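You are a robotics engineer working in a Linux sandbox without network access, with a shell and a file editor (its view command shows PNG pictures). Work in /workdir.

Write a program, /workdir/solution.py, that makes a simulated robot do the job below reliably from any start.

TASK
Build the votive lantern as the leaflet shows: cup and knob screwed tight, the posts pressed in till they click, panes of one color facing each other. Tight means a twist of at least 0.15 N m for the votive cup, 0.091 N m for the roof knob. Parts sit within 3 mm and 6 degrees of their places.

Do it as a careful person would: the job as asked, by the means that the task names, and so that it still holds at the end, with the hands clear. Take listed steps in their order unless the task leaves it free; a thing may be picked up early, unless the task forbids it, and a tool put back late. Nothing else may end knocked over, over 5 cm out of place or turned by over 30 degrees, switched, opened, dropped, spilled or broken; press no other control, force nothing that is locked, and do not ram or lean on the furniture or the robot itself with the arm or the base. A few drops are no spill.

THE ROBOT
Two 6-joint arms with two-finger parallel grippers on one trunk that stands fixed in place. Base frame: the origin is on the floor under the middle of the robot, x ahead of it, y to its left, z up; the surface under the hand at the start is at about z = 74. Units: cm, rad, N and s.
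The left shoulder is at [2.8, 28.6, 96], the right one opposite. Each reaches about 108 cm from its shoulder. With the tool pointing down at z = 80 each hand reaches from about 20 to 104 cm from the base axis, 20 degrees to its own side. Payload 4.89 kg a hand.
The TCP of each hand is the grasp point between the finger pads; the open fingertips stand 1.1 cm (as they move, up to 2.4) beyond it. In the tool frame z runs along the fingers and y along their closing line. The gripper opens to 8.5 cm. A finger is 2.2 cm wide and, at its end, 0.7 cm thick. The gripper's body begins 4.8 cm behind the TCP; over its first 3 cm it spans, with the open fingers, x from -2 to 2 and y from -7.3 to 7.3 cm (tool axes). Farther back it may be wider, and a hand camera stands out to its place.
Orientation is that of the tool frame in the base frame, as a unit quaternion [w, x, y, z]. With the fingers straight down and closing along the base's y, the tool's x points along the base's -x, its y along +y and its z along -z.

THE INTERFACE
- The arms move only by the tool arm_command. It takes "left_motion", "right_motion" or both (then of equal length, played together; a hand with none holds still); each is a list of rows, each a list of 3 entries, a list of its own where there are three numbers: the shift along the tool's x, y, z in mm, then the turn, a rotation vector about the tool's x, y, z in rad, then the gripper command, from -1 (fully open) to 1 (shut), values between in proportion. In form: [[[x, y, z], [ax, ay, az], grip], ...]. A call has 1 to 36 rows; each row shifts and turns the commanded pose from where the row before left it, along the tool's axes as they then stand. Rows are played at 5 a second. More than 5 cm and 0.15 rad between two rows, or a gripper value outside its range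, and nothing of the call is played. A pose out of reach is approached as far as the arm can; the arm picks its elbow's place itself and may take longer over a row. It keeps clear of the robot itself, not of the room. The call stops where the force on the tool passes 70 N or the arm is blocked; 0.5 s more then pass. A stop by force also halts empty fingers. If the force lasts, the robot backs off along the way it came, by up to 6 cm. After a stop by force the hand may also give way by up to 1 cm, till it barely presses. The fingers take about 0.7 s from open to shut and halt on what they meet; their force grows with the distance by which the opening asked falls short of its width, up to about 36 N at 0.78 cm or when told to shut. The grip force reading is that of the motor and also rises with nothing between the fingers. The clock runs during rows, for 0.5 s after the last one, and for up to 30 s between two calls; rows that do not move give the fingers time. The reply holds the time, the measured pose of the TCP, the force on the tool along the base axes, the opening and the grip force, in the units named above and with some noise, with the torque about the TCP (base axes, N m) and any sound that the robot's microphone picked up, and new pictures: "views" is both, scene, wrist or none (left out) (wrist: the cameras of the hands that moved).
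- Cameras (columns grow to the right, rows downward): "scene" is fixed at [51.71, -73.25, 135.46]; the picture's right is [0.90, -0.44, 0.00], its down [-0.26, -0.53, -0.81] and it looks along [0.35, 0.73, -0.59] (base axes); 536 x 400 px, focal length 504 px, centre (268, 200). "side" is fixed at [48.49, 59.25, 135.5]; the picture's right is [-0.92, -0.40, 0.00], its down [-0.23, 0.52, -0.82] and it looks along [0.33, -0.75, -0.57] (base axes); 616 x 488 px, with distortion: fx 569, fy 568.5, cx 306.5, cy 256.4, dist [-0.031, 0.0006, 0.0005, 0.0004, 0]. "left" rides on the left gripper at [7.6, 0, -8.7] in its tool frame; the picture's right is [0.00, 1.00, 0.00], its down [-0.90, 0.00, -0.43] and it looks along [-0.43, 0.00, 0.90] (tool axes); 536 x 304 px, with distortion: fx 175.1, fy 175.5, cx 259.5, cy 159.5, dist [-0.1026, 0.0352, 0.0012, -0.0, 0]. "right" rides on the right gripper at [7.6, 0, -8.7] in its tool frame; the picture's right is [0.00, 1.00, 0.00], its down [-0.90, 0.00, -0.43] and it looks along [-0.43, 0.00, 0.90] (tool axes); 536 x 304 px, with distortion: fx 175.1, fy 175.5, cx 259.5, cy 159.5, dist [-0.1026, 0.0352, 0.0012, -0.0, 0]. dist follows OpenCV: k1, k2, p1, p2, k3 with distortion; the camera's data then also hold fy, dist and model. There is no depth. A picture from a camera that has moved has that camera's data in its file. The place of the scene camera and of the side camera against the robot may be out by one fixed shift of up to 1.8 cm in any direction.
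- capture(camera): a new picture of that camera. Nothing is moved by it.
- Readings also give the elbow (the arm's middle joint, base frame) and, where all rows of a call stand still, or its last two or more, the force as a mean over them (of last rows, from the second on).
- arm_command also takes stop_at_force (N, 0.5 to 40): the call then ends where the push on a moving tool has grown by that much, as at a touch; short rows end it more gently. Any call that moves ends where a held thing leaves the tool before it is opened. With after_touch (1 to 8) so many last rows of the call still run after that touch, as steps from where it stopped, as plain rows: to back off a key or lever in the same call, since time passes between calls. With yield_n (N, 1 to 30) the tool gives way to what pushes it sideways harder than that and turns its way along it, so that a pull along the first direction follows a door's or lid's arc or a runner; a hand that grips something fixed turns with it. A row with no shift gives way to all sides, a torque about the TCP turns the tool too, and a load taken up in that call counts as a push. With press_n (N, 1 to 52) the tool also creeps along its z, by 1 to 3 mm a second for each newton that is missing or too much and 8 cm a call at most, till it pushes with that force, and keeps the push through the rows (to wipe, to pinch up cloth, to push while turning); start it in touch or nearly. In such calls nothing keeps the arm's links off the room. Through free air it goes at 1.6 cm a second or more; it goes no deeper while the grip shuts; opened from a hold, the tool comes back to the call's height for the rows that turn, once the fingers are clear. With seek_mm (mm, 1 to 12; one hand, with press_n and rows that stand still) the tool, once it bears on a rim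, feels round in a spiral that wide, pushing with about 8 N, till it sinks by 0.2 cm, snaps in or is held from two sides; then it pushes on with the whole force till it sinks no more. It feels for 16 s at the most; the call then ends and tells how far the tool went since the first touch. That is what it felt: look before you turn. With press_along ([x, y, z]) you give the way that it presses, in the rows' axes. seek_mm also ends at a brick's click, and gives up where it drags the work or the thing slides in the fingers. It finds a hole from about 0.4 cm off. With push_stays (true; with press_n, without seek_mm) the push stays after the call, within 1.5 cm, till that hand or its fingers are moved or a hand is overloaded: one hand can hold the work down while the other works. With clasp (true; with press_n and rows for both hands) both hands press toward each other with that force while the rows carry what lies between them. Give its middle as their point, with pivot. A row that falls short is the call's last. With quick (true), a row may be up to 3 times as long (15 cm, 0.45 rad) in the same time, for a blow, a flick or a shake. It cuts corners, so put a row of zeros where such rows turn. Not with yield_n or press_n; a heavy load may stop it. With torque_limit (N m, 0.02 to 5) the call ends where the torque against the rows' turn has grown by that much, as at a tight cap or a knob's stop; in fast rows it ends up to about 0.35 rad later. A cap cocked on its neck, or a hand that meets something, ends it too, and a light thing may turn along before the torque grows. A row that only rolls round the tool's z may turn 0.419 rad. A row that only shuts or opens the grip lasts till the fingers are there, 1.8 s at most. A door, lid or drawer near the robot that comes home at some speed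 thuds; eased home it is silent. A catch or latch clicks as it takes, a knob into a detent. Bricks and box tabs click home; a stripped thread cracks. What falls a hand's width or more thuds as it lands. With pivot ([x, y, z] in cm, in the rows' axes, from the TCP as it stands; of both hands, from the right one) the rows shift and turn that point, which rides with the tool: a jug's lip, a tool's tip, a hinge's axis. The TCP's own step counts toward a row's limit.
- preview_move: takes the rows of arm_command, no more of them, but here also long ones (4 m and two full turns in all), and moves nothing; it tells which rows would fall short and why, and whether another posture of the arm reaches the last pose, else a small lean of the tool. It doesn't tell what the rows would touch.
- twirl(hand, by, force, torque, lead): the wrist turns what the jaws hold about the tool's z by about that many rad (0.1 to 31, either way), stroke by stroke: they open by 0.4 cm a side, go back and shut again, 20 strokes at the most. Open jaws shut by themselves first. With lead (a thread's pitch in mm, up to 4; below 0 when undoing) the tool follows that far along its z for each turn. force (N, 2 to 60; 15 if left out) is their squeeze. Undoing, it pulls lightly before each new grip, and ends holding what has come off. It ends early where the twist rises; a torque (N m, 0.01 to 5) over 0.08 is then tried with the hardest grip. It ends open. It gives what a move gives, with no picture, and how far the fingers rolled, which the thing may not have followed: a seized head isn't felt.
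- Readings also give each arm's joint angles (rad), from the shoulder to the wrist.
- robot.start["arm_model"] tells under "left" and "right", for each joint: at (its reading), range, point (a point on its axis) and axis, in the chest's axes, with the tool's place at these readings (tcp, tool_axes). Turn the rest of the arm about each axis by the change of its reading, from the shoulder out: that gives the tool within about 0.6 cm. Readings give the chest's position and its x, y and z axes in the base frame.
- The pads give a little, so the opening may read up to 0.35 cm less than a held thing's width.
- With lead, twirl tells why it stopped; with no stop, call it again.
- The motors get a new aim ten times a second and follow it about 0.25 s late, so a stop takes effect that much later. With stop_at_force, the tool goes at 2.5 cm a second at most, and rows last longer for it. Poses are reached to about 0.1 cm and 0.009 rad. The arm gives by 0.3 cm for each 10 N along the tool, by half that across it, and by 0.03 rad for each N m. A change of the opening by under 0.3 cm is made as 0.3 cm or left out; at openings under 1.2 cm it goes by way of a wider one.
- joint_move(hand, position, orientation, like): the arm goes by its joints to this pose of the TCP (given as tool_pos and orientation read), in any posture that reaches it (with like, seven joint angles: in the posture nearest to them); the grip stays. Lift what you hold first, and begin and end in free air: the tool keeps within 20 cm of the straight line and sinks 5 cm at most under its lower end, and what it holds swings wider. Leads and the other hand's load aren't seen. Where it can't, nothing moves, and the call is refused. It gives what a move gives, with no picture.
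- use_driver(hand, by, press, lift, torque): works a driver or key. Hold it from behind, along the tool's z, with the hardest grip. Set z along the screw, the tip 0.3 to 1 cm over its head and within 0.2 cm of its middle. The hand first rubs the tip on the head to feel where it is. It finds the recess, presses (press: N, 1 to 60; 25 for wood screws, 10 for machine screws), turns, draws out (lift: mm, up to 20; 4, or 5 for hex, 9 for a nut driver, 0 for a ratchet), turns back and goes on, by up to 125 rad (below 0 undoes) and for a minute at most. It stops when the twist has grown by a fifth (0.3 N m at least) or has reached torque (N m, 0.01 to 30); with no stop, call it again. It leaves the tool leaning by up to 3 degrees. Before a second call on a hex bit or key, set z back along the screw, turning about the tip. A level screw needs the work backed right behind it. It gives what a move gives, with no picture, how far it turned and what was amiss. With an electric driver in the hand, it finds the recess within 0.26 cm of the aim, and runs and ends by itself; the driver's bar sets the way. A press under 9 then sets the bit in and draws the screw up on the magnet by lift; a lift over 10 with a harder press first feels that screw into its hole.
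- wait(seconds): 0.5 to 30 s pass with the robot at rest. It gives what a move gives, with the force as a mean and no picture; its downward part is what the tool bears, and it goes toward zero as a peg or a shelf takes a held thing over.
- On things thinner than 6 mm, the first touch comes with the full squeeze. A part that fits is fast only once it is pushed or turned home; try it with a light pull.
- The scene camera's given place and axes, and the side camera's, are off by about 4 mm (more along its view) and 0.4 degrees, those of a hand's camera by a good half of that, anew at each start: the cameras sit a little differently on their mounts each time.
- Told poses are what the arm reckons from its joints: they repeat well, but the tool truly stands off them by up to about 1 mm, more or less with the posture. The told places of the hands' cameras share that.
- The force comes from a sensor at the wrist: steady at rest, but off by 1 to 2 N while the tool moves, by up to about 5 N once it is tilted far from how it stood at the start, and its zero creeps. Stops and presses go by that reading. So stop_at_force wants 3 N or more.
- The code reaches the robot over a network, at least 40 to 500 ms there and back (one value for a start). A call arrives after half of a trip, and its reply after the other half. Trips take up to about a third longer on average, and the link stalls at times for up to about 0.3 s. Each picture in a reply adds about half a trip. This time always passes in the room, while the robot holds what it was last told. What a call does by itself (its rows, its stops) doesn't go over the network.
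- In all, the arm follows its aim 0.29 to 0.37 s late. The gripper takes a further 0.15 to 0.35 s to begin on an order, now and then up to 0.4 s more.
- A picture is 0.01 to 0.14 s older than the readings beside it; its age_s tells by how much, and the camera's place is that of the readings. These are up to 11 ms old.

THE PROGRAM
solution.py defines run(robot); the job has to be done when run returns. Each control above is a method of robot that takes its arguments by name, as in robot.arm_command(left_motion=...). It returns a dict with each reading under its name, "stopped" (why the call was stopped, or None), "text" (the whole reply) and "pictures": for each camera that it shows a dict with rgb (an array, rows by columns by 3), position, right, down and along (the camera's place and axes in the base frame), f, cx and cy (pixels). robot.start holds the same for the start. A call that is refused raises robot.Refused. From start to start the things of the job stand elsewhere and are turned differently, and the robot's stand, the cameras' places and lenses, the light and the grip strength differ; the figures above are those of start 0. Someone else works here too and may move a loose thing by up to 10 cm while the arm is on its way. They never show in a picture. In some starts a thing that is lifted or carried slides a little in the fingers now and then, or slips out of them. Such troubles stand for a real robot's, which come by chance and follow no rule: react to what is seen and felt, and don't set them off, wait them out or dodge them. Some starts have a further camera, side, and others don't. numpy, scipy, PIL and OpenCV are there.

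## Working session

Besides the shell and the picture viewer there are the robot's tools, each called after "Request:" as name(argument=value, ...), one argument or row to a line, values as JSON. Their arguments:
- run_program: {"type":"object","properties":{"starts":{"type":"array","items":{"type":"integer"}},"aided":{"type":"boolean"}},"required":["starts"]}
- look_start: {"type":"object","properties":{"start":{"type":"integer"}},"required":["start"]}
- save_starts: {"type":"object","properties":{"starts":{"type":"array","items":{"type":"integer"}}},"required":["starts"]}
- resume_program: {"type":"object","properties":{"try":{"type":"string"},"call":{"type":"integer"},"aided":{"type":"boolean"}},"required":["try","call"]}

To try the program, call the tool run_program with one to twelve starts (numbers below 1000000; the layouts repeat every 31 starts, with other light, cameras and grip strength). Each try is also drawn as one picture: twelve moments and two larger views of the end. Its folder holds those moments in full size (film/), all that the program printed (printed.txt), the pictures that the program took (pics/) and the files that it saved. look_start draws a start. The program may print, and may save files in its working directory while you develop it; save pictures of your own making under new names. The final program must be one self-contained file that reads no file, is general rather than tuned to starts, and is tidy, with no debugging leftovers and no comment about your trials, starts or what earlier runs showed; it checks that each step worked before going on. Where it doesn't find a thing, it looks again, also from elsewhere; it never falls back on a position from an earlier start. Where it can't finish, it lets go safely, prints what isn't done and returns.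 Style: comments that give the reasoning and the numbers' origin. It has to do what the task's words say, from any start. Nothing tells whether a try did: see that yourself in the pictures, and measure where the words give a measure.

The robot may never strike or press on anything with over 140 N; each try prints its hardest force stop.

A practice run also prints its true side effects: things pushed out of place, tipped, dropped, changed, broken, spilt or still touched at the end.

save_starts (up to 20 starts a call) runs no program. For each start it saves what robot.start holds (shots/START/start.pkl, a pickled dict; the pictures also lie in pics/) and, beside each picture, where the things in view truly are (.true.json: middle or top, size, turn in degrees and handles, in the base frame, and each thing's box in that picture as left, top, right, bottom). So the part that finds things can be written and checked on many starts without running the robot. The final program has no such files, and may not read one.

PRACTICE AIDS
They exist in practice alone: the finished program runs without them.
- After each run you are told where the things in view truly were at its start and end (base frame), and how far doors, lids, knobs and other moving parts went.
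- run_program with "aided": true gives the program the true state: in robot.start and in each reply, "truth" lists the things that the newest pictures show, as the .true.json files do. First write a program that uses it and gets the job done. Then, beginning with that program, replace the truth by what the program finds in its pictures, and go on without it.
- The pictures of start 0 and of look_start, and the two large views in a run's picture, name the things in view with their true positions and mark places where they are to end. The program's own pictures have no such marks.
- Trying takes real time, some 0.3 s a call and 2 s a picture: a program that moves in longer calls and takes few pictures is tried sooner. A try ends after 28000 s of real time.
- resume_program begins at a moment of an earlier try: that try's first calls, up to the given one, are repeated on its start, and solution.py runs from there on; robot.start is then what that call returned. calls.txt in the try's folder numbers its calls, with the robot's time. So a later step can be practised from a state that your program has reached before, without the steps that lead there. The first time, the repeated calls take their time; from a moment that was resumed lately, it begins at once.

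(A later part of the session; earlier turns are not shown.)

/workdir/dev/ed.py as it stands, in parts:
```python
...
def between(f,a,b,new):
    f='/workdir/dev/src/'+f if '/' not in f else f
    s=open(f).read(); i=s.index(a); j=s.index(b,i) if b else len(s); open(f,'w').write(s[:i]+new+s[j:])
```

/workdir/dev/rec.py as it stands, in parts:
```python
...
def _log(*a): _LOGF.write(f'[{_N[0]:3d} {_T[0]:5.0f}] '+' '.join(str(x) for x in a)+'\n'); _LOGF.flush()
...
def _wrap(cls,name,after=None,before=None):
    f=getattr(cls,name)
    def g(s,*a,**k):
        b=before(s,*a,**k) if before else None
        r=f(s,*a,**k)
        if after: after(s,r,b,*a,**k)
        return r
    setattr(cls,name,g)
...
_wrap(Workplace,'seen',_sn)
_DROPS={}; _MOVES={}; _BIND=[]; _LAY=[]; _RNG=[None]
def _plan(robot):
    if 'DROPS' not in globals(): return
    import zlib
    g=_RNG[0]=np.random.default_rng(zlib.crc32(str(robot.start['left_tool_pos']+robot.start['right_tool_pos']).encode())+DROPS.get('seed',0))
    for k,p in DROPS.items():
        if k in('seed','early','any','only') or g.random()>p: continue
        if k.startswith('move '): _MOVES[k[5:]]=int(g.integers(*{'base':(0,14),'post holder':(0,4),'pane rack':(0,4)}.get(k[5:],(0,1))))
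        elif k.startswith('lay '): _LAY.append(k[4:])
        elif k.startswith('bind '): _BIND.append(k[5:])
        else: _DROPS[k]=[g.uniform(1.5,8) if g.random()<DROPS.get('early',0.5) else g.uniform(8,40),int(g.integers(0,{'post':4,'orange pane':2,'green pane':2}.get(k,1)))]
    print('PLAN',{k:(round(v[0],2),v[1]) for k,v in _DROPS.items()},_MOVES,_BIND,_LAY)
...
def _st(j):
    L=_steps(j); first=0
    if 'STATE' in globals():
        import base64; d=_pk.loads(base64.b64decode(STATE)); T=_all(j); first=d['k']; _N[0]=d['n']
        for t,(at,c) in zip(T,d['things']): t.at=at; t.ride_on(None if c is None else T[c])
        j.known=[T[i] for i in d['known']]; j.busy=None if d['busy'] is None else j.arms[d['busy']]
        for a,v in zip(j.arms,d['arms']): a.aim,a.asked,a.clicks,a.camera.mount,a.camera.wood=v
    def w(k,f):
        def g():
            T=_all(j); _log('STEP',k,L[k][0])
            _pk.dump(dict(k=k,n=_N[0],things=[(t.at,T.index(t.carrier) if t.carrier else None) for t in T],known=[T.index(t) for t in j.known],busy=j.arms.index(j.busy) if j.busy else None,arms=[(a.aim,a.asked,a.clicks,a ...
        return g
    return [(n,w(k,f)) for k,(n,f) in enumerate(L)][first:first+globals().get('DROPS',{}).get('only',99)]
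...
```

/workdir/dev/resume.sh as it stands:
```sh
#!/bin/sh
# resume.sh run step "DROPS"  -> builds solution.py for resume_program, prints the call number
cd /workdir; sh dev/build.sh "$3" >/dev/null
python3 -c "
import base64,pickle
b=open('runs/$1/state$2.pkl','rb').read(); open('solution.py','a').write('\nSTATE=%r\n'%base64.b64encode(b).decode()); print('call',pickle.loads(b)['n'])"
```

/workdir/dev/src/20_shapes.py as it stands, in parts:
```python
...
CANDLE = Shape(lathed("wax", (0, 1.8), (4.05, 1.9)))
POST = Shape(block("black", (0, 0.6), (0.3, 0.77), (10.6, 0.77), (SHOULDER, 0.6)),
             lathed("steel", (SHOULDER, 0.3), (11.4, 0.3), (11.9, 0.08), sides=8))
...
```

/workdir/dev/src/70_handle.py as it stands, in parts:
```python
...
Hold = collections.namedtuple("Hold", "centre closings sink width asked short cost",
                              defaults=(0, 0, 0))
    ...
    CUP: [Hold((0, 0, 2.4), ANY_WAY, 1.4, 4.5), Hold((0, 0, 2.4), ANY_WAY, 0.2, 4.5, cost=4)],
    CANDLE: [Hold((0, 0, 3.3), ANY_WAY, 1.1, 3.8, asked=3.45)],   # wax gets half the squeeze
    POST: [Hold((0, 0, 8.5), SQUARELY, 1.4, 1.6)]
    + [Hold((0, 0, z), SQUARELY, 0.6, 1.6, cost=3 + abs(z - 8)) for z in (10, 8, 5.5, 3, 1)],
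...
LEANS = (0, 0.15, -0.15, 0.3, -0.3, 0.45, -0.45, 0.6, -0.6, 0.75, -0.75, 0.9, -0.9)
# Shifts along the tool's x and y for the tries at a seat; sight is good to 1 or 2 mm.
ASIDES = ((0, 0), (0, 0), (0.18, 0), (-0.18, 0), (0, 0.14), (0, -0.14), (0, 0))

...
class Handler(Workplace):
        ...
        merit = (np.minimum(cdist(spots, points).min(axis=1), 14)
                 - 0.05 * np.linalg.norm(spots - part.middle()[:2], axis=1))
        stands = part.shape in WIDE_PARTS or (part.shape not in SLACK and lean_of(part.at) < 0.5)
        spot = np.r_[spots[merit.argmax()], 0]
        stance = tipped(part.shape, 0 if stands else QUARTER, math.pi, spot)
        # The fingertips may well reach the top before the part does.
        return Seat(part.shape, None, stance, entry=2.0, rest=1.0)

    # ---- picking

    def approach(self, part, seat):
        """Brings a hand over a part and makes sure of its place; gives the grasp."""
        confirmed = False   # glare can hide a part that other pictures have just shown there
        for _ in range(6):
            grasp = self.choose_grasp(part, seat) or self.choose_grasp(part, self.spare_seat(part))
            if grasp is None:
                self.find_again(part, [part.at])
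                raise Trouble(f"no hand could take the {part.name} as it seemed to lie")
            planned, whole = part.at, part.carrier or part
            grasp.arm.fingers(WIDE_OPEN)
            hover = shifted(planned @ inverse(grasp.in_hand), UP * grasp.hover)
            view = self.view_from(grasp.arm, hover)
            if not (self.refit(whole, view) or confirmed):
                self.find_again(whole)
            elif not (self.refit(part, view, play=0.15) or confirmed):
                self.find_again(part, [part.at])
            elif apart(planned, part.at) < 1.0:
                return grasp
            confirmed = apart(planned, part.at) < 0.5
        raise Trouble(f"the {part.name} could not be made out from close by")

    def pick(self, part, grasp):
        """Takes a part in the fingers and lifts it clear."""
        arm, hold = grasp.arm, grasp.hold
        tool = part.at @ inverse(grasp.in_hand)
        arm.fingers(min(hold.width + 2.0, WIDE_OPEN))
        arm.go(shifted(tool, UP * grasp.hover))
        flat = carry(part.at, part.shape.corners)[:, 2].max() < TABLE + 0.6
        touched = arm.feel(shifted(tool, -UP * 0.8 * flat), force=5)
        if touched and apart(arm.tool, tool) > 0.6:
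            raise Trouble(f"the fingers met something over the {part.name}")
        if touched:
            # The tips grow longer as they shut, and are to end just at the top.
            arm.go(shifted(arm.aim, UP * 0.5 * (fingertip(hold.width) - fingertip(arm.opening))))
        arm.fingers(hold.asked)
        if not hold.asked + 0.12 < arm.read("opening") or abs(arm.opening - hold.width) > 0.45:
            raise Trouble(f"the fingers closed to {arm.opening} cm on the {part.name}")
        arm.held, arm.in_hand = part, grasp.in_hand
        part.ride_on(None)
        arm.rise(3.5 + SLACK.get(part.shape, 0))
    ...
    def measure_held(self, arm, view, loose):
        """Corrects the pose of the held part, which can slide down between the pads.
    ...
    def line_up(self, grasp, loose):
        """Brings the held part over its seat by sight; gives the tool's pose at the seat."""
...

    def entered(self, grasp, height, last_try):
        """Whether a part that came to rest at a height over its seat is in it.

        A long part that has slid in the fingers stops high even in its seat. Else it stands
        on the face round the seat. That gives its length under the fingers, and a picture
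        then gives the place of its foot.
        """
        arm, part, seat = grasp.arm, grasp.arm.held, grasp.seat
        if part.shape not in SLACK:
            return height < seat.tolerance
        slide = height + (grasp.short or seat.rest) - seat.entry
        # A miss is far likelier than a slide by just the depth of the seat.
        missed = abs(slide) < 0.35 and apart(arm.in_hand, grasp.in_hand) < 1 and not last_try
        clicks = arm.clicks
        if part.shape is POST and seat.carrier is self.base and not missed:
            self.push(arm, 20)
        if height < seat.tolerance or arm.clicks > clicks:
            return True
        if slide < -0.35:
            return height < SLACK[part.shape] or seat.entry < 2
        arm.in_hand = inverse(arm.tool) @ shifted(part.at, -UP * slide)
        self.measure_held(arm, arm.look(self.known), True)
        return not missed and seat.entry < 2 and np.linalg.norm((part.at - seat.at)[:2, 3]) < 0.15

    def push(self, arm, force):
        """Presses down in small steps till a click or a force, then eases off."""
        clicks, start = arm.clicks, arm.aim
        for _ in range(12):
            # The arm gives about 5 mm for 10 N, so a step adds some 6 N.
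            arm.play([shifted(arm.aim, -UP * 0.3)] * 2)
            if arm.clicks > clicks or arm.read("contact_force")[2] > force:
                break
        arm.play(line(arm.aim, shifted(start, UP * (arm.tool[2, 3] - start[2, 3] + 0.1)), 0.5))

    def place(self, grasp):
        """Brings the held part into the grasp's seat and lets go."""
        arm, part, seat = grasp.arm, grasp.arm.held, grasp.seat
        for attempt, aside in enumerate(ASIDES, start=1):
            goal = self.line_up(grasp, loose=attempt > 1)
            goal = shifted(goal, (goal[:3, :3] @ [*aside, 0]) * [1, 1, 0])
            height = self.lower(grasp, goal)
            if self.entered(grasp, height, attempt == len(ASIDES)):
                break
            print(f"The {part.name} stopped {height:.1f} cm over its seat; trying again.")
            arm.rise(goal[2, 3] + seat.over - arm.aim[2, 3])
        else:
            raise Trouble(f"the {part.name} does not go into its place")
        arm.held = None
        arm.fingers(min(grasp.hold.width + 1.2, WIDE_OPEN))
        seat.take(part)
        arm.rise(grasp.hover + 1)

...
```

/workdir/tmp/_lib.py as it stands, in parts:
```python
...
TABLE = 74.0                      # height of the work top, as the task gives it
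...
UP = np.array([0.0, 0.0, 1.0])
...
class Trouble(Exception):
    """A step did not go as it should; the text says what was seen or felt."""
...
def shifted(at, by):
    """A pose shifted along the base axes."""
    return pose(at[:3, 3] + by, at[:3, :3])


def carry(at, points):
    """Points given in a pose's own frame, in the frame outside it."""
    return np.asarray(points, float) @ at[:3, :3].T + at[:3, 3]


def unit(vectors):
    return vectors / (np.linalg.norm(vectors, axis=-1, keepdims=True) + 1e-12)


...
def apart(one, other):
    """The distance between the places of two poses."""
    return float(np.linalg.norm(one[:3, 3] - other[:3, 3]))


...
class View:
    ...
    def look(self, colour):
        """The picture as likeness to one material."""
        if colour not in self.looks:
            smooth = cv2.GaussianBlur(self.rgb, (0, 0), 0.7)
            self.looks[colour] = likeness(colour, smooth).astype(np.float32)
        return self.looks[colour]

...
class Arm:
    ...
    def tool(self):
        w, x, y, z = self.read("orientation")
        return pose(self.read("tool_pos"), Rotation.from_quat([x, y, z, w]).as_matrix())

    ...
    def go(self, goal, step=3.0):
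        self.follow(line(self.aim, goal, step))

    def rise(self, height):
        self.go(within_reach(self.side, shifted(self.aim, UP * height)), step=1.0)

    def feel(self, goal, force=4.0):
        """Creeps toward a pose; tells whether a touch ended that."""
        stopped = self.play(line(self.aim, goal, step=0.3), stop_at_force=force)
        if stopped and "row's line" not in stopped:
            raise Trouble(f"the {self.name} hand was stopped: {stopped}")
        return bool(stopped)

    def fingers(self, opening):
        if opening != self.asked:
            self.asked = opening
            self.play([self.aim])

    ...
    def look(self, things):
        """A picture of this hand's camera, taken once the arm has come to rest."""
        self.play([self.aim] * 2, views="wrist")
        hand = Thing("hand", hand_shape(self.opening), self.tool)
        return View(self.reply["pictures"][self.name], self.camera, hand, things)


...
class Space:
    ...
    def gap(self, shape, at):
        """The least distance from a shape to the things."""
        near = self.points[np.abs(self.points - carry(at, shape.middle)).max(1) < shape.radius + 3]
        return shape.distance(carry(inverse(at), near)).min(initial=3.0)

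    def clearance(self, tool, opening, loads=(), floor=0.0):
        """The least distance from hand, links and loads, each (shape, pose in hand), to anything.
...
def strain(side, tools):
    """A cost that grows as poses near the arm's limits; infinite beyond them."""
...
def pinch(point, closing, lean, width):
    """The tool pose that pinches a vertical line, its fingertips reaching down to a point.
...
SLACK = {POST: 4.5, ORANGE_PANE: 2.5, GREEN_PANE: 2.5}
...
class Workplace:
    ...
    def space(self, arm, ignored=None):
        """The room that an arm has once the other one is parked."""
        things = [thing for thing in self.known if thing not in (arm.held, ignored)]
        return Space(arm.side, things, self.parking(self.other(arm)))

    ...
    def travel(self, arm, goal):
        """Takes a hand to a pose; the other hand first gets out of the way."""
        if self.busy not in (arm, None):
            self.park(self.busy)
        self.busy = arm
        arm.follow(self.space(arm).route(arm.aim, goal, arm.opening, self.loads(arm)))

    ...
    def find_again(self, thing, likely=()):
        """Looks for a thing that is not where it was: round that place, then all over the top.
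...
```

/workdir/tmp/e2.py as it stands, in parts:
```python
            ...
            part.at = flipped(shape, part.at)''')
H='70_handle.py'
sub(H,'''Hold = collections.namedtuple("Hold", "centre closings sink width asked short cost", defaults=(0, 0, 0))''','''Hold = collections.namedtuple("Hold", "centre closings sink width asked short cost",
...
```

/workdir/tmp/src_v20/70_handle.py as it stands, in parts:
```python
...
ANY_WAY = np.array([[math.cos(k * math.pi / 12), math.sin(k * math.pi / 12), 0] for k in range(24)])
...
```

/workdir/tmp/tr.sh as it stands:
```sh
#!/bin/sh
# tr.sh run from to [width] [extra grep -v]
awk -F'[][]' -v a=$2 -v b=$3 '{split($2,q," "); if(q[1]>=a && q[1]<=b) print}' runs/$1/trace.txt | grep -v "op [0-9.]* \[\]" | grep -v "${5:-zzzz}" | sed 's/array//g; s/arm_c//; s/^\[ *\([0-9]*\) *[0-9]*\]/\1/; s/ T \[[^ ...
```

```bash
cd /workdir && awk -F'[][]' '{split($2,q," "); if(q[1]>=140 && q[1]<=196) print}' runs/026_start51/trace.txt | sed 's/  */ /g; s/array//g; s/ T \[[^]]*\]//' | cut -c1-170; echo; sh tmp/tr.sh 026_start53 72 123 200 | grep -v "tumbled"
```

```text
[140 459] TRUTH new place votive candle [77.3, 0.8, 80.8] -40.0 0
[140 459] seen candle True 1.00/44 err [ 0. -0.03 -0.18] yaw 0.0 tilt 0.0/0
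[140 459] STEP 3 the posts
[140 459] GRASP post left [76.21 18.74 80.55] w 1.6 z 8.5 lean 0.00 spare 17.8 roll -0.2 cpu 0.1
[142 463] refit post holder q 0.80/416 moved [-0.03 0.25] err [-0.03 -0.04 -0. ] yaw 0.4 tilt 0.0/0
[142 463] refit post q 0.91/86 moved [0.11 0.01] err [ 0.08 -0.02 0.05] yaw 0.5 tilt 0.0/0
[149 483] held post q 0.91/86 shift [0. 0. 0.] rot [-0. 0. 0.] err [0.09 0.03 2.19] yaw 0.1 tilt 0.1/0
[149 483] refit base q 0.85/321 moved [-0.08 -0.02] err [-0.08 -0.04 -0. ] yaw 0.0 tilt 0.0/0
[152 490] arm_c l [81.61, -3.42, 88.69] F [-0.9, 0.1, 1.4] op 1.61 ['touch']
[153 492] arm_c l [81.62, -3.42, 88.69] F [-1.1, 0.1, 5.2] op 1.61 []
[154 493] arm_c l [81.62, -3.42, 88.69] F [-0.8, 0.3, 5.4] op 1.61 []
[157 497] arm_c l [81.63, -3.46, 88.7] F [-0.8, -0.4, 5.6] op 1.61 []
[158 499] arm_c l [81.63, -3.47, 88.7] F [-1.0, -0.2, 10.5] op 1.61 []
[159 500] arm_c l [81.65, -3.47, 88.7] F [-1.0, 0.5, 15.7] op 1.61 []
[160 502] arm_c l [81.7, -3.45, 88.7] F [-0.4, 0.8, 20.8] op 1.61 []
[162 505] held post q 0.85/81 shift [0.14 0.01 0.02] rot [0.05 1.01 0. ] err [0.15 0.02 0.02] yaw 0.1 tilt 1.0/1
[162 505] PRINT The post stopped 3.3 cm over its seat; trying again.
[165 510] held post q 0.78/81 shift [ 0.03 -0. 0.03] rot [-0.01 0.3 -0. ] err [ 0.11 0.02 -0.07] yaw 0.1 tilt 0.2/0
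[165 510] refit base q 0.87/320 moved [0. 0.] err [-0.07 -0.04 -0. ] yaw -0.0 tilt 0.0/0
[168 518] arm_c l [81.36, -3.45, 88.71] F [-1.1, 0.1, 0.9] op 1.61 ['touch']
[169 520] arm_c l [81.39, -3.46, 88.71] F [-0.7, 0.3, 5.5] op 1.61 []
[170 521] arm_c l [81.39, -3.46, 88.71] F [-0.5, 0.1, 5.4] op 1.61 []
[173 526] arm_c l [81.4, -3.44, 88.7] F [-0.7, 0.7, 5.4] op 1.61 []
[174 527] arm_c l [81.4, -3.44, 88.7] F [-1.3, 1.1, 10.5] op 1.61 []
[175 528] arm_c l [81.41, -3.43, 88.7] F [-1.8, 1.7, 15.4] op 1.61 []
[176 530] arm_c l [81.49, -3.44, 88.68] F [-1.1, 1.7, 19.8] op 1.61 []
[177 531] arm_c l [81.53, -3.45, 88.67] F [0.2, 2.9, 24.9] op 1.61 []
[179 535] held post q 0.79/81 shift [-0.01 0.01 0.02] rot [-0. 0.08 0. ] err [ 0.23 0.03 -0.02] yaw 0.0 tilt 0.2/2
[183 543] TRUTH new place lantern post [87.1, -1.4, 76.5] -84.0 110
[183 543] seen post False 0.26/94 err [-5.5 -2.07 5.38] yaw -5.0 tilt 0.0/110
[183 543] PRINT Looking for the post.
[189 559] tumbled [(0.54, ([86.41, -1.75, 76.19]), ([ 0.96, 0.2 , -0.22])), (0.26, ([82.18, -1.03, 85.77]), ([-0.12, -0.21, -0.97]))]
[195 576] tumbled [(0.56, ([86.86, -1.59, 76.01]), ([ 0.97, 0.15, -0.2 ]))]
[195 576] fallen post True [87.04 -1.41 76.5 ] axis [ 0.92 0.1 -0.39] err [-0.06 -0.01 -0. ] yaw -0.9 tilt 112.8/110 cpu 4.7
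[195 576] GRASP none post cpu 1.6
[195 576] GRASP post left [87.04 -1.41 76.5 ] w 1.6 z 5.5 spare lean 0.15 spare 4.3 roll 2.7 cpu 0.9

73 TRUTH new place votive cup [69.1, -6.0, 79.0] 6.0 0
73 seen cup True 0.97/60 err [0.03 -0.04 -0. ]
75 refit base q 0.88/324 moved [0.02 0. ] err [0.05 -0.04 -0. ] yaw 0.3
79 twirl l [69.13, -6.02, 80.49] F [0.1, -0.1, -0.3] op 6.78 ['fingers rolled: 6.999', 'strokes: 4']
79 PRINT INJECTED BIND cup
80 PRINT The cup is not tight after 1.1 turns.
81 twirl l [69.12, -6.01, 80.47] F [0.1, -0.2, -0.3] op 6.75 ['fingers rolled: -10.14', 'strokes: 6']
83 PRINT Looking for the cup.
95 fallen cup True [69.11 -6.02 78.7 ] axis [0. -0. 1.] err [0.11 -0.02 -0.3 ]
97 refit base q 0.21/324 moved [0. -0.] err [0.05 -0.04 -0. ] yaw -30.7
97 PRINT Looking for the base.
103 find base True [69.06 -6.01 76. ] err [-0.04 -0.01 -0. ] yaw 0.6
105 refit base q 0.95/324 moved [-0.01 0.04] err [-0.04 0.03 -0. ] yaw 0.6
109 twirl l [68.98, -5.99, 80.37] F [0.5, 0.4, 0.3] op 6.78 ['fingers rolled: 14.992', 'strokes: 6']
111 twirl l [69.02, -5.95, 80.18] F [0.3, 0.2, -0.4] op 6.75 ['fingers rolled: 4.346', 'strokes: 4', 'stopped: the twist at the wrist rose to the torque asked for']
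122 PRINT The cup is tight: 0.22 N m.
```

```bash
cd /workdir && cat > tmp/e3.py <<'E'
import sys; sys.path.insert(0,'dev'); from ed import *
H='70_handle.py'
between(H,'    def entered(self, grasp, height, last_try):','    def push(self, arm, force):','''    def entered(self, grasp, height):
        """Whether a part that came to rest at a height over its seat is in it.

        A long part may have slid down in the fingers. Where it stands on the face round
        its seat, that gives its length under them, and a picture the place of its foot.
        """
        arm, part, seat = grasp.arm, grasp.arm.held, grasp.seat
        if height < seat.tolerance or part.shape not in SLACK:
            return height < seat.tolerance
        slide = height + (grasp.short or seat.rest) - seat.entry
        if part.shape is POST and seat.carrier:
            # A socket is too shallow to tell a slide from a miss, so the face beside it is felt.
            first = arm.tool
            beside = shifted(first, 0.6 * unit((seat.carrier.at - seat.at)[:3, 3] * [1, 1, 0]))
            arm.rise(seat.entry + 0.5)
            arm.go(shifted(beside, UP * (seat.entry + 0.5)))
            arm.feel(shifted(beside, -UP * seat.entry), force=7)
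            slide += arm.tool[2, 3] - first[2, 3]
        elif slide < -0.35:
            return height < SLACK[part.shape]
        arm.in_hand = inverse(arm.tool) @ shifted(part.at, -UP * slide)
        self.measure_held(arm, arm.look(self.known), True)
        return False

''')
sub(H,'''        for attempt, aside in enumerate(ASIDES, start=1):
            goal = self.line_up(grasp, loose=attempt > 1)''','''        for attempt, aside in enumerate(ASIDES):
            goal = self.line_up(grasp, loose=attempt > 0)''')
sub(H,'self.entered(grasp, height, attempt == len(ASIDES)):','self.entered(grasp, height):')
sub(H,'''            raise Trouble(f"the {part.name} does not go into its place")
''','''            raise Trouble(f"the {part.name} does not go into its place")
        if part.shape is POST and seat.carrier is self.base:
            self.push(arm, 20)
''')
sub(H,'(0, 0.14), (0, -0.14), (0, 0))','(0, 0.14), (0, -0.14))')
sub(H,'''    CANDLE: [Hold((0, 0, 3.3), ANY_WAY, 1.1, 3.8, asked=3.45)],   # wax gets half the squeeze
''','''    CANDLE: [Hold((0, 0, 3.3), ANY_WAY, 1.1, 3.8, asked=3.45),   # wax gets half the squeeze
             Hold((0, 0, 2.0), [UP, -UP], 0.5, 4.05, asked=3.7, cost=4)],
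''')
sub(H,'''                self.find_again(part, [part.at])
                raise Trouble(f"no hand could take the {part.name} as it seemed to lie")
''','''                stuck = part.at
                self.find_again(part, [stuck])
                if apart(stuck, part.at) < 0.5:
                    self.shove(part)
                raise Trouble(f"no hand could take the {part.name} as it lay")
''')
sub(H,'''    # ---- picking

''','''    # ---- picking

    def shove(self, part):
        """Moves a part that no hand can take 6 cm toward the open, with shut fingers.

        They come down behind it if there is room, or else on top of it.
        """
        skin = carry(part.at, part.shape.skin)
        top = skin[skin[:, 2] > skin[:, 2].max() - 1]
        spaces = {arm: self.space(arm, part) for arm in self.arms}

        def room(way):
            ahead = [shifted(part.at, k * way) for k in (1, 2, 4, 6)]
            return (sum(spaces[self.busy].gap(part.shape, at) for at in ahead)
                    - 0.1 * np.linalg.norm(ahead[-1][:2, 3] - [70, 0]))   # both hands work well there

        for way, share, lean, arm, closing in itertools.product(
                sorted(ANY_WAY, key=room)[:-7:-1], (1, 0.6, 0), LEANS, self.arms, ANY_WAY[::3]):
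            back = share * (((top.mean(axis=0) - top) @ way).max() + 1.4)
            point = top.mean(axis=0) - back * way
            point[2] = max(top[:, 2].max() - 0.3 - 1.2 * share, TABLE + 0.1)
            start = pinch(point, closing, lean, 0)
            stops = [shifted(start, by) for by in (UP * 4, 0, (back + 6) / 2 * way, (back + 6) * way)]
            if (strain(arm.side, stops) < math.inf
                    and min(spaces[arm].clearance(at, 0.0, floor=1) for at in stops) > 0.2):
                arm.fingers(0)
                self.travel(arm, stops[0])
                arm.feel(start)
                # The last millimetre of give makes the pads drag what they stand on.
                arm.feel(shifted(arm.aim, (back + 6) * way - UP * 0.1), force=8)
                arm.rise(6)
                return self.find_again(part, [shifted(part.at, 6 * way)])

''')
R='/workdir/dev/rec.py'
sub(R,'''a.camera.mount,a.camera.wood=v
''','''a.camera.mount,a.camera.wood=v
        if globals().get('DROPS',{}).get('fresh'):
            j.busy=None
            for a in j.arms: a.aim=a.tool; a.asked=8.5
''')
sub(R,"if k in('seed','early','any','only')","if k in('seed','early','any','only','fresh')")
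sub(R,"_DROPS={}; _MOVES","_wrap(Handler,'shove',None,lambda s,part:_log('SHOVE',part.name))\n_DROPS={}; _MOVES")
E
python3 tmp/e3.py; awk 'length>100 {print FILENAME":"FNR": "$0}' dev/src/*.py; sh dev/resume.sh 026_start51 6 "{'fresh':1}"; tail -2 runs/026_start51/calls.txt
```

```text
dev/src/70_handle.py:188:                     - 0.1 * np.linalg.norm(ahead[-1][:2, 3] - [70, 0]))   # both hands work well there
dev/src/70_handle.py:196:             stops = [shifted(start, by) for by in (UP * 4, 0, (back + 6) / 2 * way, (back + 6) * way)]
call 491
612 1723.7 s arm_command
613 1729.6 s arm_command
```

```bash
cd /workdir && cat > tmp/e4.py <<'E'
import sys; sys.path.insert(0,'dev'); from ed import *
H='70_handle.py'
sub(H,'''            ahead = [shifted(part.at, k * way) for k in (1, 2, 4, 6)]
            return (sum(spaces[self.busy].gap(part.shape, at) for at in ahead)
                    - 0.1 * np.linalg.norm(ahead[-1][:2, 3] - [70, 0]))   # both hands work well there
''','''            """The gaps on the way; the middle of the top, which both hands reach, is preferred."""
            ahead = [shifted(part.at, k * way) for k in (1, 2, 4, 6)]
            return (sum(spaces[self.arms[0]].gap(part.shape, at) for at in ahead)
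                    - 0.1 * np.linalg.norm(ahead[-1][:2, 3] - [70, 0]))
''')
sub(H,'''            start = pinch(point, closing, lean, 0)
            stops = [shifted(start, by) for by in (UP * 4, 0, (back + 6) / 2 * way, (back + 6) * way)]
''','''            start, stroke = pinch(point, closing, lean, 0), (back + 6) * way
            stops = [shifted(start, by) for by in (UP * 4, 0, stroke / 2, stroke)]
''')
sub(H,'(back + 6) * way - UP * 0.1), force=8)','stroke - UP * 0.1), force=8)')
E
python3 tmp/e4.py; awk 'length>100 {print FILENAME":"FNR": "$0}' dev/src/*.py; sh dev/resume.sh 026_start51 6 "{'fresh':1}"
```

```text
call 491
```

Request:
resume_program(
  try="026_start51",
  call=613,
  aided=true,
)

```text
start 51: the program ran to its end; ended at 3118 s after 364 calls; force stops 0; side effects: none; picture: runs/027_start51/film.png
truly, at the start (base frame, cm): lantern base middle [77.3, 0.8, 76.0], turned -89.0 degrees; votive candle middle [78.5, -10.9, 76.1], turned -41.0 degrees; orange glass pane middle [72.5, -29.4, 79.3], turned -57.0 degrees; green glass pane middle [76.2, -27.1, 79.3], turned -57.0 degrees; orange glass pane middle [79.9, -24.7, 79.3], turned -57.0 degrees; green glass pane middle [83.6, -22.3, 79.3], turned -57.0 degrees; lantern top frame middle [93.5, 7.5, 74.6], turned -82.0 degrees; lantern roof middle [94.1, -8.7, 76.8], turned -86.0 degrees; votive cup middle [59.8, 6.2, 75.7], turned 168.0 degrees; lantern post middle [76.2, 19.0, 80.5], turned 1.0 degrees; lantern post middle [81.2, 19.1, 80.5], turned 1.0 degrees; lantern post middle [86.2, 19.2, 80.5], turned 1.0 degrees; lantern post middle [91.2, 19.4, 80.5], turned 1.0 degrees; roof knob middle [68.0, 18.9, 75.0], turned -135.0 degrees
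truly, at the end (base frame, cm): lantern base middle [77.2, 0.8, 76.0], turned -89.0 degrees; votive candle middle [77.3, 0.8, 80.8], turned -40.0 degrees; orange glass pane middle [77.1, 5.1, 81.7], turned 1.0 degrees; green glass pane middle [72.9, 0.7, 81.7], turned -89.0 degrees; orange glass pane middle [77.3, -3.5, 81.7], turned 1.0 degrees; green glass pane middle [81.5, 0.9, 81.7], turned -89.0 degrees; lantern top frame middle [77.2, 0.8, 87.3], turned 1.0 degrees; lantern roof middle [77.2, 0.7, 90.1], turned -89.0 degrees; votive cup middle [77.2, 0.8, 78.7], turned 130.0 degrees; lantern post middle [81.6, -3.4, 81.8], turned 1.0 degrees; lantern post middle [81.5, 5.2, 81.8], turned 2.0 degrees; lantern post middle [73.0, -3.6, 81.8], turned 1.0 degrees; lantern post middle [72.9, 5.0, 81.8], turned 1.0 degrees; roof knob middle [77.2, 0.7, 93.0], turned -133.0 degrees
[0] PLAN {} {} [] []
[854] The lantern is built.
```

```bash
cd /workdir && sh tmp/tr.sh 027_start51 490 800 150 "tumbled\|Looking\|GRASP none" | awk 'NR<75'
```

```text
491 STEP 6 the frame
491 GRASP frame left [93.23 7.2 74.6 ] w 2.1 z 0.6 lean 0.15 spare 4.2 roll -0.3
493 refit frame q 0.02/299 moved [0. 0.] err [7.93 3.3 -5. ] yaw 9.4 tilt 0.0/92
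499 find frame False [93.23 7.2 74.6 ] err [8.13 3.3 -5. ] yaw 9.4 tilt 0.0/90
505 fallen frame False [93.23 7.2 74.6 ] axis [0. 0. 1.] err [8.13 3.3 -5. ] yaw 9.4 tilt 0.0/90
512 fallen frame False [93.23 7.2 74.6 ] axis [0. 0. 1.] err [8.13 3.3 -5. ] yaw 9.4 tilt 0.0/90
529 find frame False [93.23 7.2 74.6 ] err [8.13 3.3 -5. ] yaw 9.4 tilt 0.0/90
536 fallen frame False [93.23 7.2 74.6 ] axis [0. 0. 1.] err [8.13 3.3 -5. ] yaw 9.4 tilt 0.0/90
542 fallen frame False [93.23 7.2 74.6 ] axis [0. 0. 1.] err [8.13 3.3 -5. ] yaw 9.4 tilt 0.0/90
559 find frame False [93.23 7.2 74.6 ] err [8.13 3.3 -5. ] yaw 9.4 tilt 0.0/90
566 fallen frame False [93.23 7.2 74.6 ] axis [0. 0. 1.] err [8.13 3.3 -5. ] yaw 9.4 tilt 0.0/90
572 fallen frame False [93.23 7.2 74.6 ] axis [0. 0. 1.] err [8.13 3.3 -5. ] yaw 9.4 tilt 0.0/90
572 PRINT Trouble: the frame was not found.
573 GRASP frame left [93.23 7.2 74.6 ] w 2.1 z 0.6 lean 0.15 spare 4.2 roll -0.3
576 refit frame q 0.04/308 moved [0. 0.] err [8.13 3.3 -5. ] yaw 9.4 tilt 0.0/90
582 find frame False [93.23 7.2 74.6 ] err [8.13 3.3 -5. ] yaw 9.4 tilt 0.0/90
588 fallen frame False [93.23 7.2 74.6 ] axis [0. 0. 1.] err [8.13 3.3 -5. ] yaw 9.4 tilt 0.0/90
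595 fallen frame False [93.23 7.2 74.6 ] axis [0. 0. 1.] err [8.13 3.3 -5. ] yaw 9.4 tilt 0.0/90
612 find frame False [93.23 7.2 74.6 ] err [8.13 3.3 -5. ] yaw 9.4 tilt 0.0/90
619 fallen frame False [93.23 7.2 74.6 ] axis [0. 0. 1.] err [8.13 3.3 -5. ] yaw 9.4 tilt 0.0/90
625 fallen frame False [93.23 7.2 74.6 ] axis [0. 0. 1.] err [8.13 3.3 -5. ] yaw 9.4 tilt 0.0/90
642 find frame False [93.23 7.2 74.6 ] err [8.13 3.3 -5. ] yaw 9.4 tilt 0.0/90
649 fallen frame False [93.23 7.2 74.6 ] axis [0. 0. 1.] err [8.13 3.3 -5. ] yaw 9.4 tilt 0.0/90
655 fallen frame False [93.23 7.2 74.6 ] axis [0. 0. 1.] err [8.13 3.3 -5. ] yaw 9.4 tilt 0.0/90
655 PRINT Trouble: the frame was not found.
656 GRASP frame left [93.23 7.2 74.6 ] w 2.1 z 0.6 lean 0.15 spare 4.2 roll -0.3
659 refit frame q 0.03/306 moved [0. 0.] err [8.13 3.3 -5. ] yaw 9.4 tilt 0.0/90
665 find frame False [93.23 7.2 74.6 ] err [8.13 3.3 -5. ] yaw 9.4 tilt 0.0/90
671 fallen frame False [93.23 7.2 74.6 ] axis [0. 0. 1.] err [8.13 3.3 -5. ] yaw 9.4 tilt 0.0/90
678 fallen frame False [93.23 7.2 74.6 ] axis [0. 0. 1.] err [8.13 3.3 -5. ] yaw 9.4 tilt 0.0/90
695 find frame False [93.23 7.2 74.6 ] err [8.13 3.3 -5. ] yaw 9.4 tilt 0.0/90
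702 fallen frame False [93.23 7.2 74.6 ] axis [0. 0. 1.] err [8.13 3.3 -5. ] yaw 9.4 tilt 0.0/90
708 fallen frame False [93.23 7.2 74.6 ] axis [0. 0. 1.] err [8.13 3.3 -5. ] yaw 9.4 tilt 0.0/90
725 find frame False [93.23 7.2 74.6 ] err [8.13 3.3 -5. ] yaw 9.4 tilt 0.0/90
732 fallen frame False [93.23 7.2 74.6 ] axis [0. 0. 1.] err [8.13 3.3 -5. ] yaw 9.4 tilt 0.0/90
738 fallen frame True [84.82 3.62 79.59] axis [-1. 0.05 0.06] err [-0.28 -0.28 -0.01] tilt 86.7/90
750 fallen frame True [84.87 3.64 79.59] axis [-1. 0.04 0.06] err [-0.23 -0.26 -0.01] yaw 0.4 tilt 86.7/90
750 SHOVE frame
769 fallen frame True [91.55 4.16 74.6 ] axis [0. 0. 1.] no truth
769 PRINT Trouble: no hand could take the frame as it lay.
770 GRASP frame left [91.55 4.16 74.6 ] w 2.1 z 0.6 lean 0.15 spare 4.3 roll 2.9
773 refit frame q 0.85/296 moved [0.04 0.02] no truth
773 refit frame q 0.85/296 moved [-0. -0.] no truth
780 held frame q 0.71/247 shift [-0.02 -0. 0.05] rot [0.01 -0.01 0.01] err [-0.06 0. -0.03] yaw -0.0 tilt 0.1/180
780 refit base q 0.53/445 moved [-0.01 0.1 ] err [-0.02 -0.05 -0. ] yaw -0.1
782 held frame q 0.86/246 shift [-0.08 0. -0. ] rot [0.06 -0.29 -0.13] err [0.03 -0.04 -0.03] yaw 0.1 tilt 0.2/180
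785 l [72.7, 0.43, 89.43] F [-0.9, 0.6, 0.4] op 2.07 ['touch']
789 TRUTH new place lantern top frame [77.3, 0.7, 87.3] 1.0 180
789 seen frame True 0.94/297 err [-0.12 0.05 0. ] yaw -0.1 tilt 0.0/180
789 STEP 7 the roof
789 GRASP roof right [93.65 -8.86 76.85] w 3.4 z 4.2 lean 0.15 spare 2.5 roll -0.1
792 refit roof q 0.99/160 moved [0.44 -0.01] err [-0.01 -0.17 -0.05] yaw -0.1
792 refit roof q 0.99/160 moved [0. -0.] err [-0.01 -0.18 -0.05] yaw -0.1
799 held roof q 0.88/126 shift [0.1 -0.05 0.01] rot [0.05 0.49 -0.23] err [-0.03 -0.07 0.08] yaw -0.6 tilt 0.4/0
799 refit base q 0.56/335 moved [-0.01 -0.08] err [-0.02 -0.13 -0. ] yaw -0.3
```

```bash
cd /workdir; ls; ls runs | tail -20; cat dev/build.sh; wc -l dev/src/*.py
```

```text
__pycache__
dev
pics
runs
shots
solution.py
start0
tmp
023_start38
023_start39
023_start40
023_start42
024_start40
025_start43
025_start44
025_start45
025_start46
025_start47
025_start48
025_start49
025_start50
026_start51
026_start52
026_start53
026_start54
026_start55
026_start56
027_start51
#!/bin/sh
# build.sh [final | "dict(cup=0.5)"]
cd /workdir; cat dev/src/*.py > solution.py
if [ "$1" != final ]; then [ -n "$1" ] && echo "DROPS=$1" >> solution.py; cat dev/rec.py >> solution.py; fi
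python3 -m py_compile solution.py && wc -l solution.py
   34 dev/src/00_head.py
   57 dev/src/10_geom.py
  205 dev/src/20_shapes.py
  368 dev/src/30_vision.py
  175 dev/src/40_arm.py
   96 dev/src/50_plan.py
  322 dev/src/60_scene.py
  454 dev/src/70_handle.py
  174 dev/src/80_job.py
 1885 total
```

```bash
cd /workdir; sh dev/build.sh final; cp solution.py tmp/final_v25.py; cat dev/src/00_head.py dev/src/10_geom.py dev/src/20_shapes.py
```

```text
1885 solution.py
"""Builds the votive lantern of the leaflet with a two-armed robot.

The parts are found in the hand cameras' pictures by their colour and placed
exactly by fitting their outlines. Each is picked with whichever hand and lean
reaches both it and its seat, measured again in the fingers over the seat, and
lowered by touch. Every step is checked before the next one begins.

Units are cm, rad and N. A pose is a 4 x 4 matrix in the robot's base frame.
"""
import collections
import functools
import itertools
import math

import cv2
import numpy as np
from numpy.linalg import inv as inverse
from scipy.ndimage import map_coordinates
from scipy.spatial import ConvexHull
from scipy.spatial.distance import cdist
from scipy.spatial.transform import Rotation

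TABLE = 74.0                      # height of the work top, as the task gives it
SIDE = {"left": 1, "right": -1}   # sign of y on each hand's own side
UP = np.array([0.0, 0.0, 1.0])
QUARTER = math.pi / 2
ANY_WAY = np.array([[math.cos(k * math.pi / 12), math.sin(k * math.pi / 12), 0] for k in range(24)])
ALONG_X, ALONG_Y, SQUARELY = ANY_WAY[::12], ANY_WAY[6::12], ANY_WAY[::6]   # level directions


class Trouble(Exception):
    """A step did not go as it should; the text says what was seen or felt."""


# ---------------------------------------------------------------- geometry

def turn(vector):
    """The matrix of a rotation vector."""
    return Rotation.from_rotvec(vector).as_matrix()


def rotvec(matrix):
    """The rotation vector of a matrix, or of a pose's rotation."""
    return Rotation.from_matrix(matrix[:3, :3]).as_rotvec()


def pose(place=(0, 0, 0), axes=None, yaw=0.0):
    """A pose at a place, with the given axes or else turned about z by yaw."""
    out = np.eye(4)
    out[:3, :3] = turn(UP * yaw) if axes is None else axes
    out[:3, 3] = place
    return out


def shifted(at, by):
    """A pose shifted along the base axes."""
    return pose(at[:3, 3] + by, at[:3, :3])


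def carry(at, points):
    """Points given in a pose's own frame, in the frame outside it."""
    return np.asarray(points, float) @ at[:3, :3].T + at[:3, 3]


def unit(vectors):
    return vectors / (np.linalg.norm(vectors, axis=-1, keepdims=True) + 1e-12)


def wrap(angle, period=2 * math.pi):
    return (angle + period / 2) % period - period / 2


def yaw_of(at):
    return math.atan2(at[1, 0] - at[0, 1], at[0, 0] + at[1, 1])


def lean_of(at):
    """The angle between a pose's z and the vertical."""
    return math.acos(np.clip(at[2, 2], -1, 1))


def apart(one, other):
    """The distance between the places of two poses."""
    return float(np.linalg.norm(one[:3, 3] - other[:3, 3]))


def tool_axes(yaw, lean=0.0):
    """Fingers down, the camera toward -x at yaw 0; a lean tips them toward +x."""
    return turn(UP * yaw) @ turn([0, math.pi - lean, 0])


# ------------------------------------------------------------------ shapes

class Solid:
    """A convex body of one colour: its planes, and points along its edges."""

    def __init__(self, colour, corners):
        self.colour = colour
        self.corners = np.asarray(corners, float)
        hull = ConvexHull(self.corners)
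        self.planes = np.unique(hull.equations.round(5), axis=0)
        self.hull = hull

    def edges(self):
        """Rows, 3 mm apart, of point, direction, the two faces' normals and their creases."""
        hull = self.hull
        for one, neighbours in enumerate(hull.neighbors):
            for corner, other in enumerate(neighbours):
                first, second = hull.equations[[one, other], :3]
                if other > one and first @ second < 0.9999:
                    a, b = self.corners[np.delete(hull.simplices[one], corner)]
                    count = max(1, round(np.linalg.norm(b - a) / 0.3))
                    for share in (np.arange(count) + 0.5) / count:
                        point = a + share * (b - a)
                        yield (point, unit(b - a), first, second,
                               self.crease(point, first, second), self.crease(point, second, first))

    def crease(self, point, face, other):
        """The sharp edge across a face from a point on its border, or else that point."""
        way = unit(face * (face @ other) - other)
        slope = self.planes[:, :3] @ way
        far = np.where(slope > 1e-3, -(self.planes @ [*point, 1]) / np.maximum(slope, 1e-3), np.inf)
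        return point + way * far.min() * (self.planes[far.argmin(), :3] @ face < 0.7)


class Shape:
    """A body made of convex solids, with its origin in the middle of its foot."""

    def __init__(self, *solids):
        self.solids = solids
        self.colour = solids[0].colour
        self.corners = np.vstack([solid.corners for solid in solids])
        self.low, self.high = self.corners.min(0), self.corners.max(0)
        self.middle = (self.low + self.high) / 2
        self.radius = np.linalg.norm(self.corners - self.middle, axis=1).max()
        self.planes = np.vstack([solid.planes for solid in solids])
        self.firsts = np.cumsum([0] + [len(solid.planes) for solid in solids[:-1]])

    def distance(self, points):
        """How far points are outside (below 0: inside); never overestimated."""
        over = points @ self.planes[:, :3].T + self.planes[:, 3]
        return np.maximum.reduceat(over, self.firsts, axis=1).min(axis=1)

    def cast(self, origin, rays):
        """For each ray, how far it goes to the body, and which solid it meets."""
        room = -(self.planes[:, :3] @ origin + self.planes[:, 3])
        slope = rays @ self.planes[:, :3].T
        along = room / np.where(np.abs(slope) < 1e-9, 1e-9, slope)
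        enter = np.maximum.reduceat(np.where(slope < 0, along, 0), self.firsts, axis=1)
        leave = np.minimum.reduceat(np.where(slope < 0, np.inf, along), self.firsts, axis=1)
        enter[(enter >= leave) | (enter <= 0)] = np.inf   # a camera sees out of its own case
        return enter.min(axis=1), enter.argmin(axis=1)

    def edges(self):
        """Edge points as Solid.edges gives them, and the solid that owns each."""
        rows = [list(solid.edges()) for solid in self.solids]
        owner = np.repeat(np.arange(len(rows)), [len(part) for part in rows])
        return np.array(sum(rows, [])), owner

    def skin(self):
        """Points at most about 6 mm apart all over the surface."""
        step = max(0.6, self.radius / 25)
        axes = [np.linspace(a, b, math.ceil((b - a) / step) + 1)
                for a, b in zip(self.low, self.high)]
        grid = np.stack(np.meshgrid(*axes), -1).reshape(-1, 3)
        depth = self.distance(grid)
        return np.vstack([grid[(depth < 0.01) & (depth > -step)], self.corners])


def block(colour, *rings, at=(0, 0)):
    """A solid through rectangles, each (z, half width) or (z, half x, half y)."""
    return Solid(colour, [(at[0] + i * ring[1], at[1] + j * ring[-1], ring[0])
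                          for ring in rings for i in (-1, 1) for j in (-1, 1)])


def lathed(colour, *rings, sides=24):
    """A round solid through circles, each (z, radius)."""
    angles = np.arange(sides) * 2 * math.pi / sides
    return Solid(colour, [(radius * math.cos(a), radius * math.sin(a), z)
                          for z, radius in rings for a in angles])


def cuboid(colour, xs, ys, zs):
    return Solid(colour, list(itertools.product(xs, ys, zs)))


# The sizes below were measured on the parts, in close pictures and by touch.
PITCH = 4.3   # posts, sockets and panes stand this far from the lantern's axis
CORNERS = [(PITCH, PITCH), (-PITCH, PITCH), (-PITCH, -PITCH), (PITCH, -PITCH)]
POST_ROW = (-7.5, -2.5, 2.5, 7.5)   # places along the post holder
PANE_ROW = (-6.6, -2.2, 2.2, 6.6)   # places along the pane rack
SLOT_FLOOR = 0.6                    # height at which both hold their parts
SHOULDER = 10.9                     # a post's length without its pin

BASE = Shape(block("stone", (0, 5.9), (3.0, 5.9)),
             lathed("brass", (3.0, 0.3), (4.0, 0.3), sides=8),
             *[block("hole", (3.0, 0.82), (3.01, 0.82), at=at) for at in CORNERS])
CUP = Shape(lathed("brass", (1.45, 2.26), (3.4, 2.26)), lathed("brass", (0, 1.0), (1.45, 1.0)))
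CANDLE = Shape(lathed("wax", (0, 1.8), (4.05, 1.9)))
POST = Shape(block("black", (0, 0.6), (0.3, 0.77), (10.6, 0.77), (SHOULDER, 0.6)),
             lathed("steel", (SHOULDER, 0.3), (11.4, 0.3), (11.9, 0.08), sides=8))
ORANGE_PANE = Shape(block("orange", (0, 3.85, 0.15), (9.5, 3.85, 0.15)))
GREEN_PANE = Shape(block("green", (0, 3.85, 0.15), (9.5, 3.85, 0.15)))
FRAME = Shape(*[cuboid("walnut", (-5.6, 5.6), (3.5 * s, 5.6 * s), (0, 1.2)) for s in (-1, 1)],
              *[cuboid("walnut", (3.5 * s, 5.6 * s), (-5.6, 5.6), (0, 1.2)) for s in (-1, 1)],
              *[block("hole", (1.2, 0.35), (1.21, 0.35), at=at) for at in CORNERS])
ROOF = Shape(block("slate", (0.65, 5.4), (0.95, 5.4), (3.3, 2.0)),
             block("slate", (0, 3.4), (0.65, 3.4)),
             lathed("slate", (3.3, 1.7), (4.7, 1.7)),
             lathed("brass", (4.7, 0.3), (5.7, 0.3), sides=8))
KNOB = Shape(lathed("brass", (0, 1.28), (1.35, 1.28), (1.7, 1.0), (1.95, 0.6), (2.05, 0.2),
                    sides=16))
POST_HOLDER = Shape(block("beech", (0, 10.0, 2.8), (2.4, 10.0, 2.8)))
PANE_RACK = Shape(block("beech", (0, 5.0, 8.5), (2.2, 5.0, 8.5)))
# The leaflet leans back from its origin; from above, its foot shows as a pale strip.
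LEAFLET = Shape(Solid("paper", [(x, y + back, z) for x in (-21, 21) for back in (0, 0.4)
                                for y, z in ((0, 0), (11.7, 26.5))]))
LEAFLET_FOOT = Shape(cuboid("paper", (-21, 21), (0.2, 1.2), (0, 0.4)))


def fingertip(opening):
    """How far the fingertips stand beyond the TCP: the links swing on an arc."""
    return 2.4 - 1.3 * (min(opening, 8.5) / 8.5) ** 2.6


@functools.lru_cache(maxsize=None)
def hand_shape(opening):
    """The gripper in its tool frame, from the task's figures and from pictures."""
    half, tip = opening / 2, fingertip(opening)
    elbow = 6.4 + 0.9 * opening / 8.5

    def link(side, width, *outline):
        return Solid("hand", [(x, side * y, z) for x in (-width, width) for y, z in outline])

    solids = [cuboid("hand", (-2, 2), (-3.8, 3.8), (-9, -5.4)),
              lathed("hand", (-15, 4.0), (-8, 4.0), sides=8),
              cuboid("hand", (3, 10), (-2.2, 2.2), (-12.5, -7.0)),     # camera
              cuboid("hand", (-5.5, -3), (-1.5, 1.5), (-12.5, -7.5))]  # plug
    for side in (-1, 1):
        solids += [
            link(side, 1.1, (half, tip), (half + 0.7, tip), (half + 1.4, tip - 0.7),
                 (half + 1.4, tip - 5.5), (half, tip - 5.5)),
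            link(side, 1.5, (half + 0.6, tip - 3.8), (half + 2.9, tip - 3.8),
                 (elbow, -7.0), (elbow, -9.3), (half + 0.6, tip - 6.0)),
            link(side, 2.0, (half, tip - 4.0), (half + 1.4, tip - 4.0), (2.4, -8), (0.4, -8))]
    return Shape(*solids)


class Thing:
    """A shape, where it is believed to be, and the things that it carries."""

    def __init__(self, name, shape, at=None):
        self.name, self.shape = name, shape
        self.at = pose() if at is None else at
        self.carrier, self.riders = None, []

    def middle(self):
        return carry(self.at, self.shape.middle)

    def group(self):
        """The thing and all that rides on it."""
        return [self] + [thing for rider in self.riders for thing in rider.group()]

    def move(self, at):
        """Believe the thing to be at this pose, with its riders as they rode."""
        change = at @ inverse(self.at)
        for thing in self.group():
            thing.at = change @ thing.at

    def ride_on(self, carrier):
        if self.carrier:
            self.carrier.riders.remove(self)
        self.carrier = carrier
        if carrier:
            carrier.riders.append(self)


def cast(things, origin, rays):
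    """For each ray, how far it goes to the first of the things, and the colour there."""
    reach = np.full(len(rays), np.inf)
    colour = np.full(len(rays), "table", dtype="U8")
    for thing in things:
        toward = thing.middle() - origin
        near = np.flatnonzero(
            toward @ toward - np.maximum(rays @ toward, 0) ** 2 < thing.shape.radius ** 2)
        if len(near):
            far, solid = thing.shape.cast(carry(inverse(thing.at), origin),
                                          rays[near] @ thing.at[:3, :3])
            first = far < reach[near]
            reach[near[first]] = far[first]
            colour[near[first]] = np.array([s.colour for s in thing.shape.solids])[solid[first]]
    return reach, colour
```

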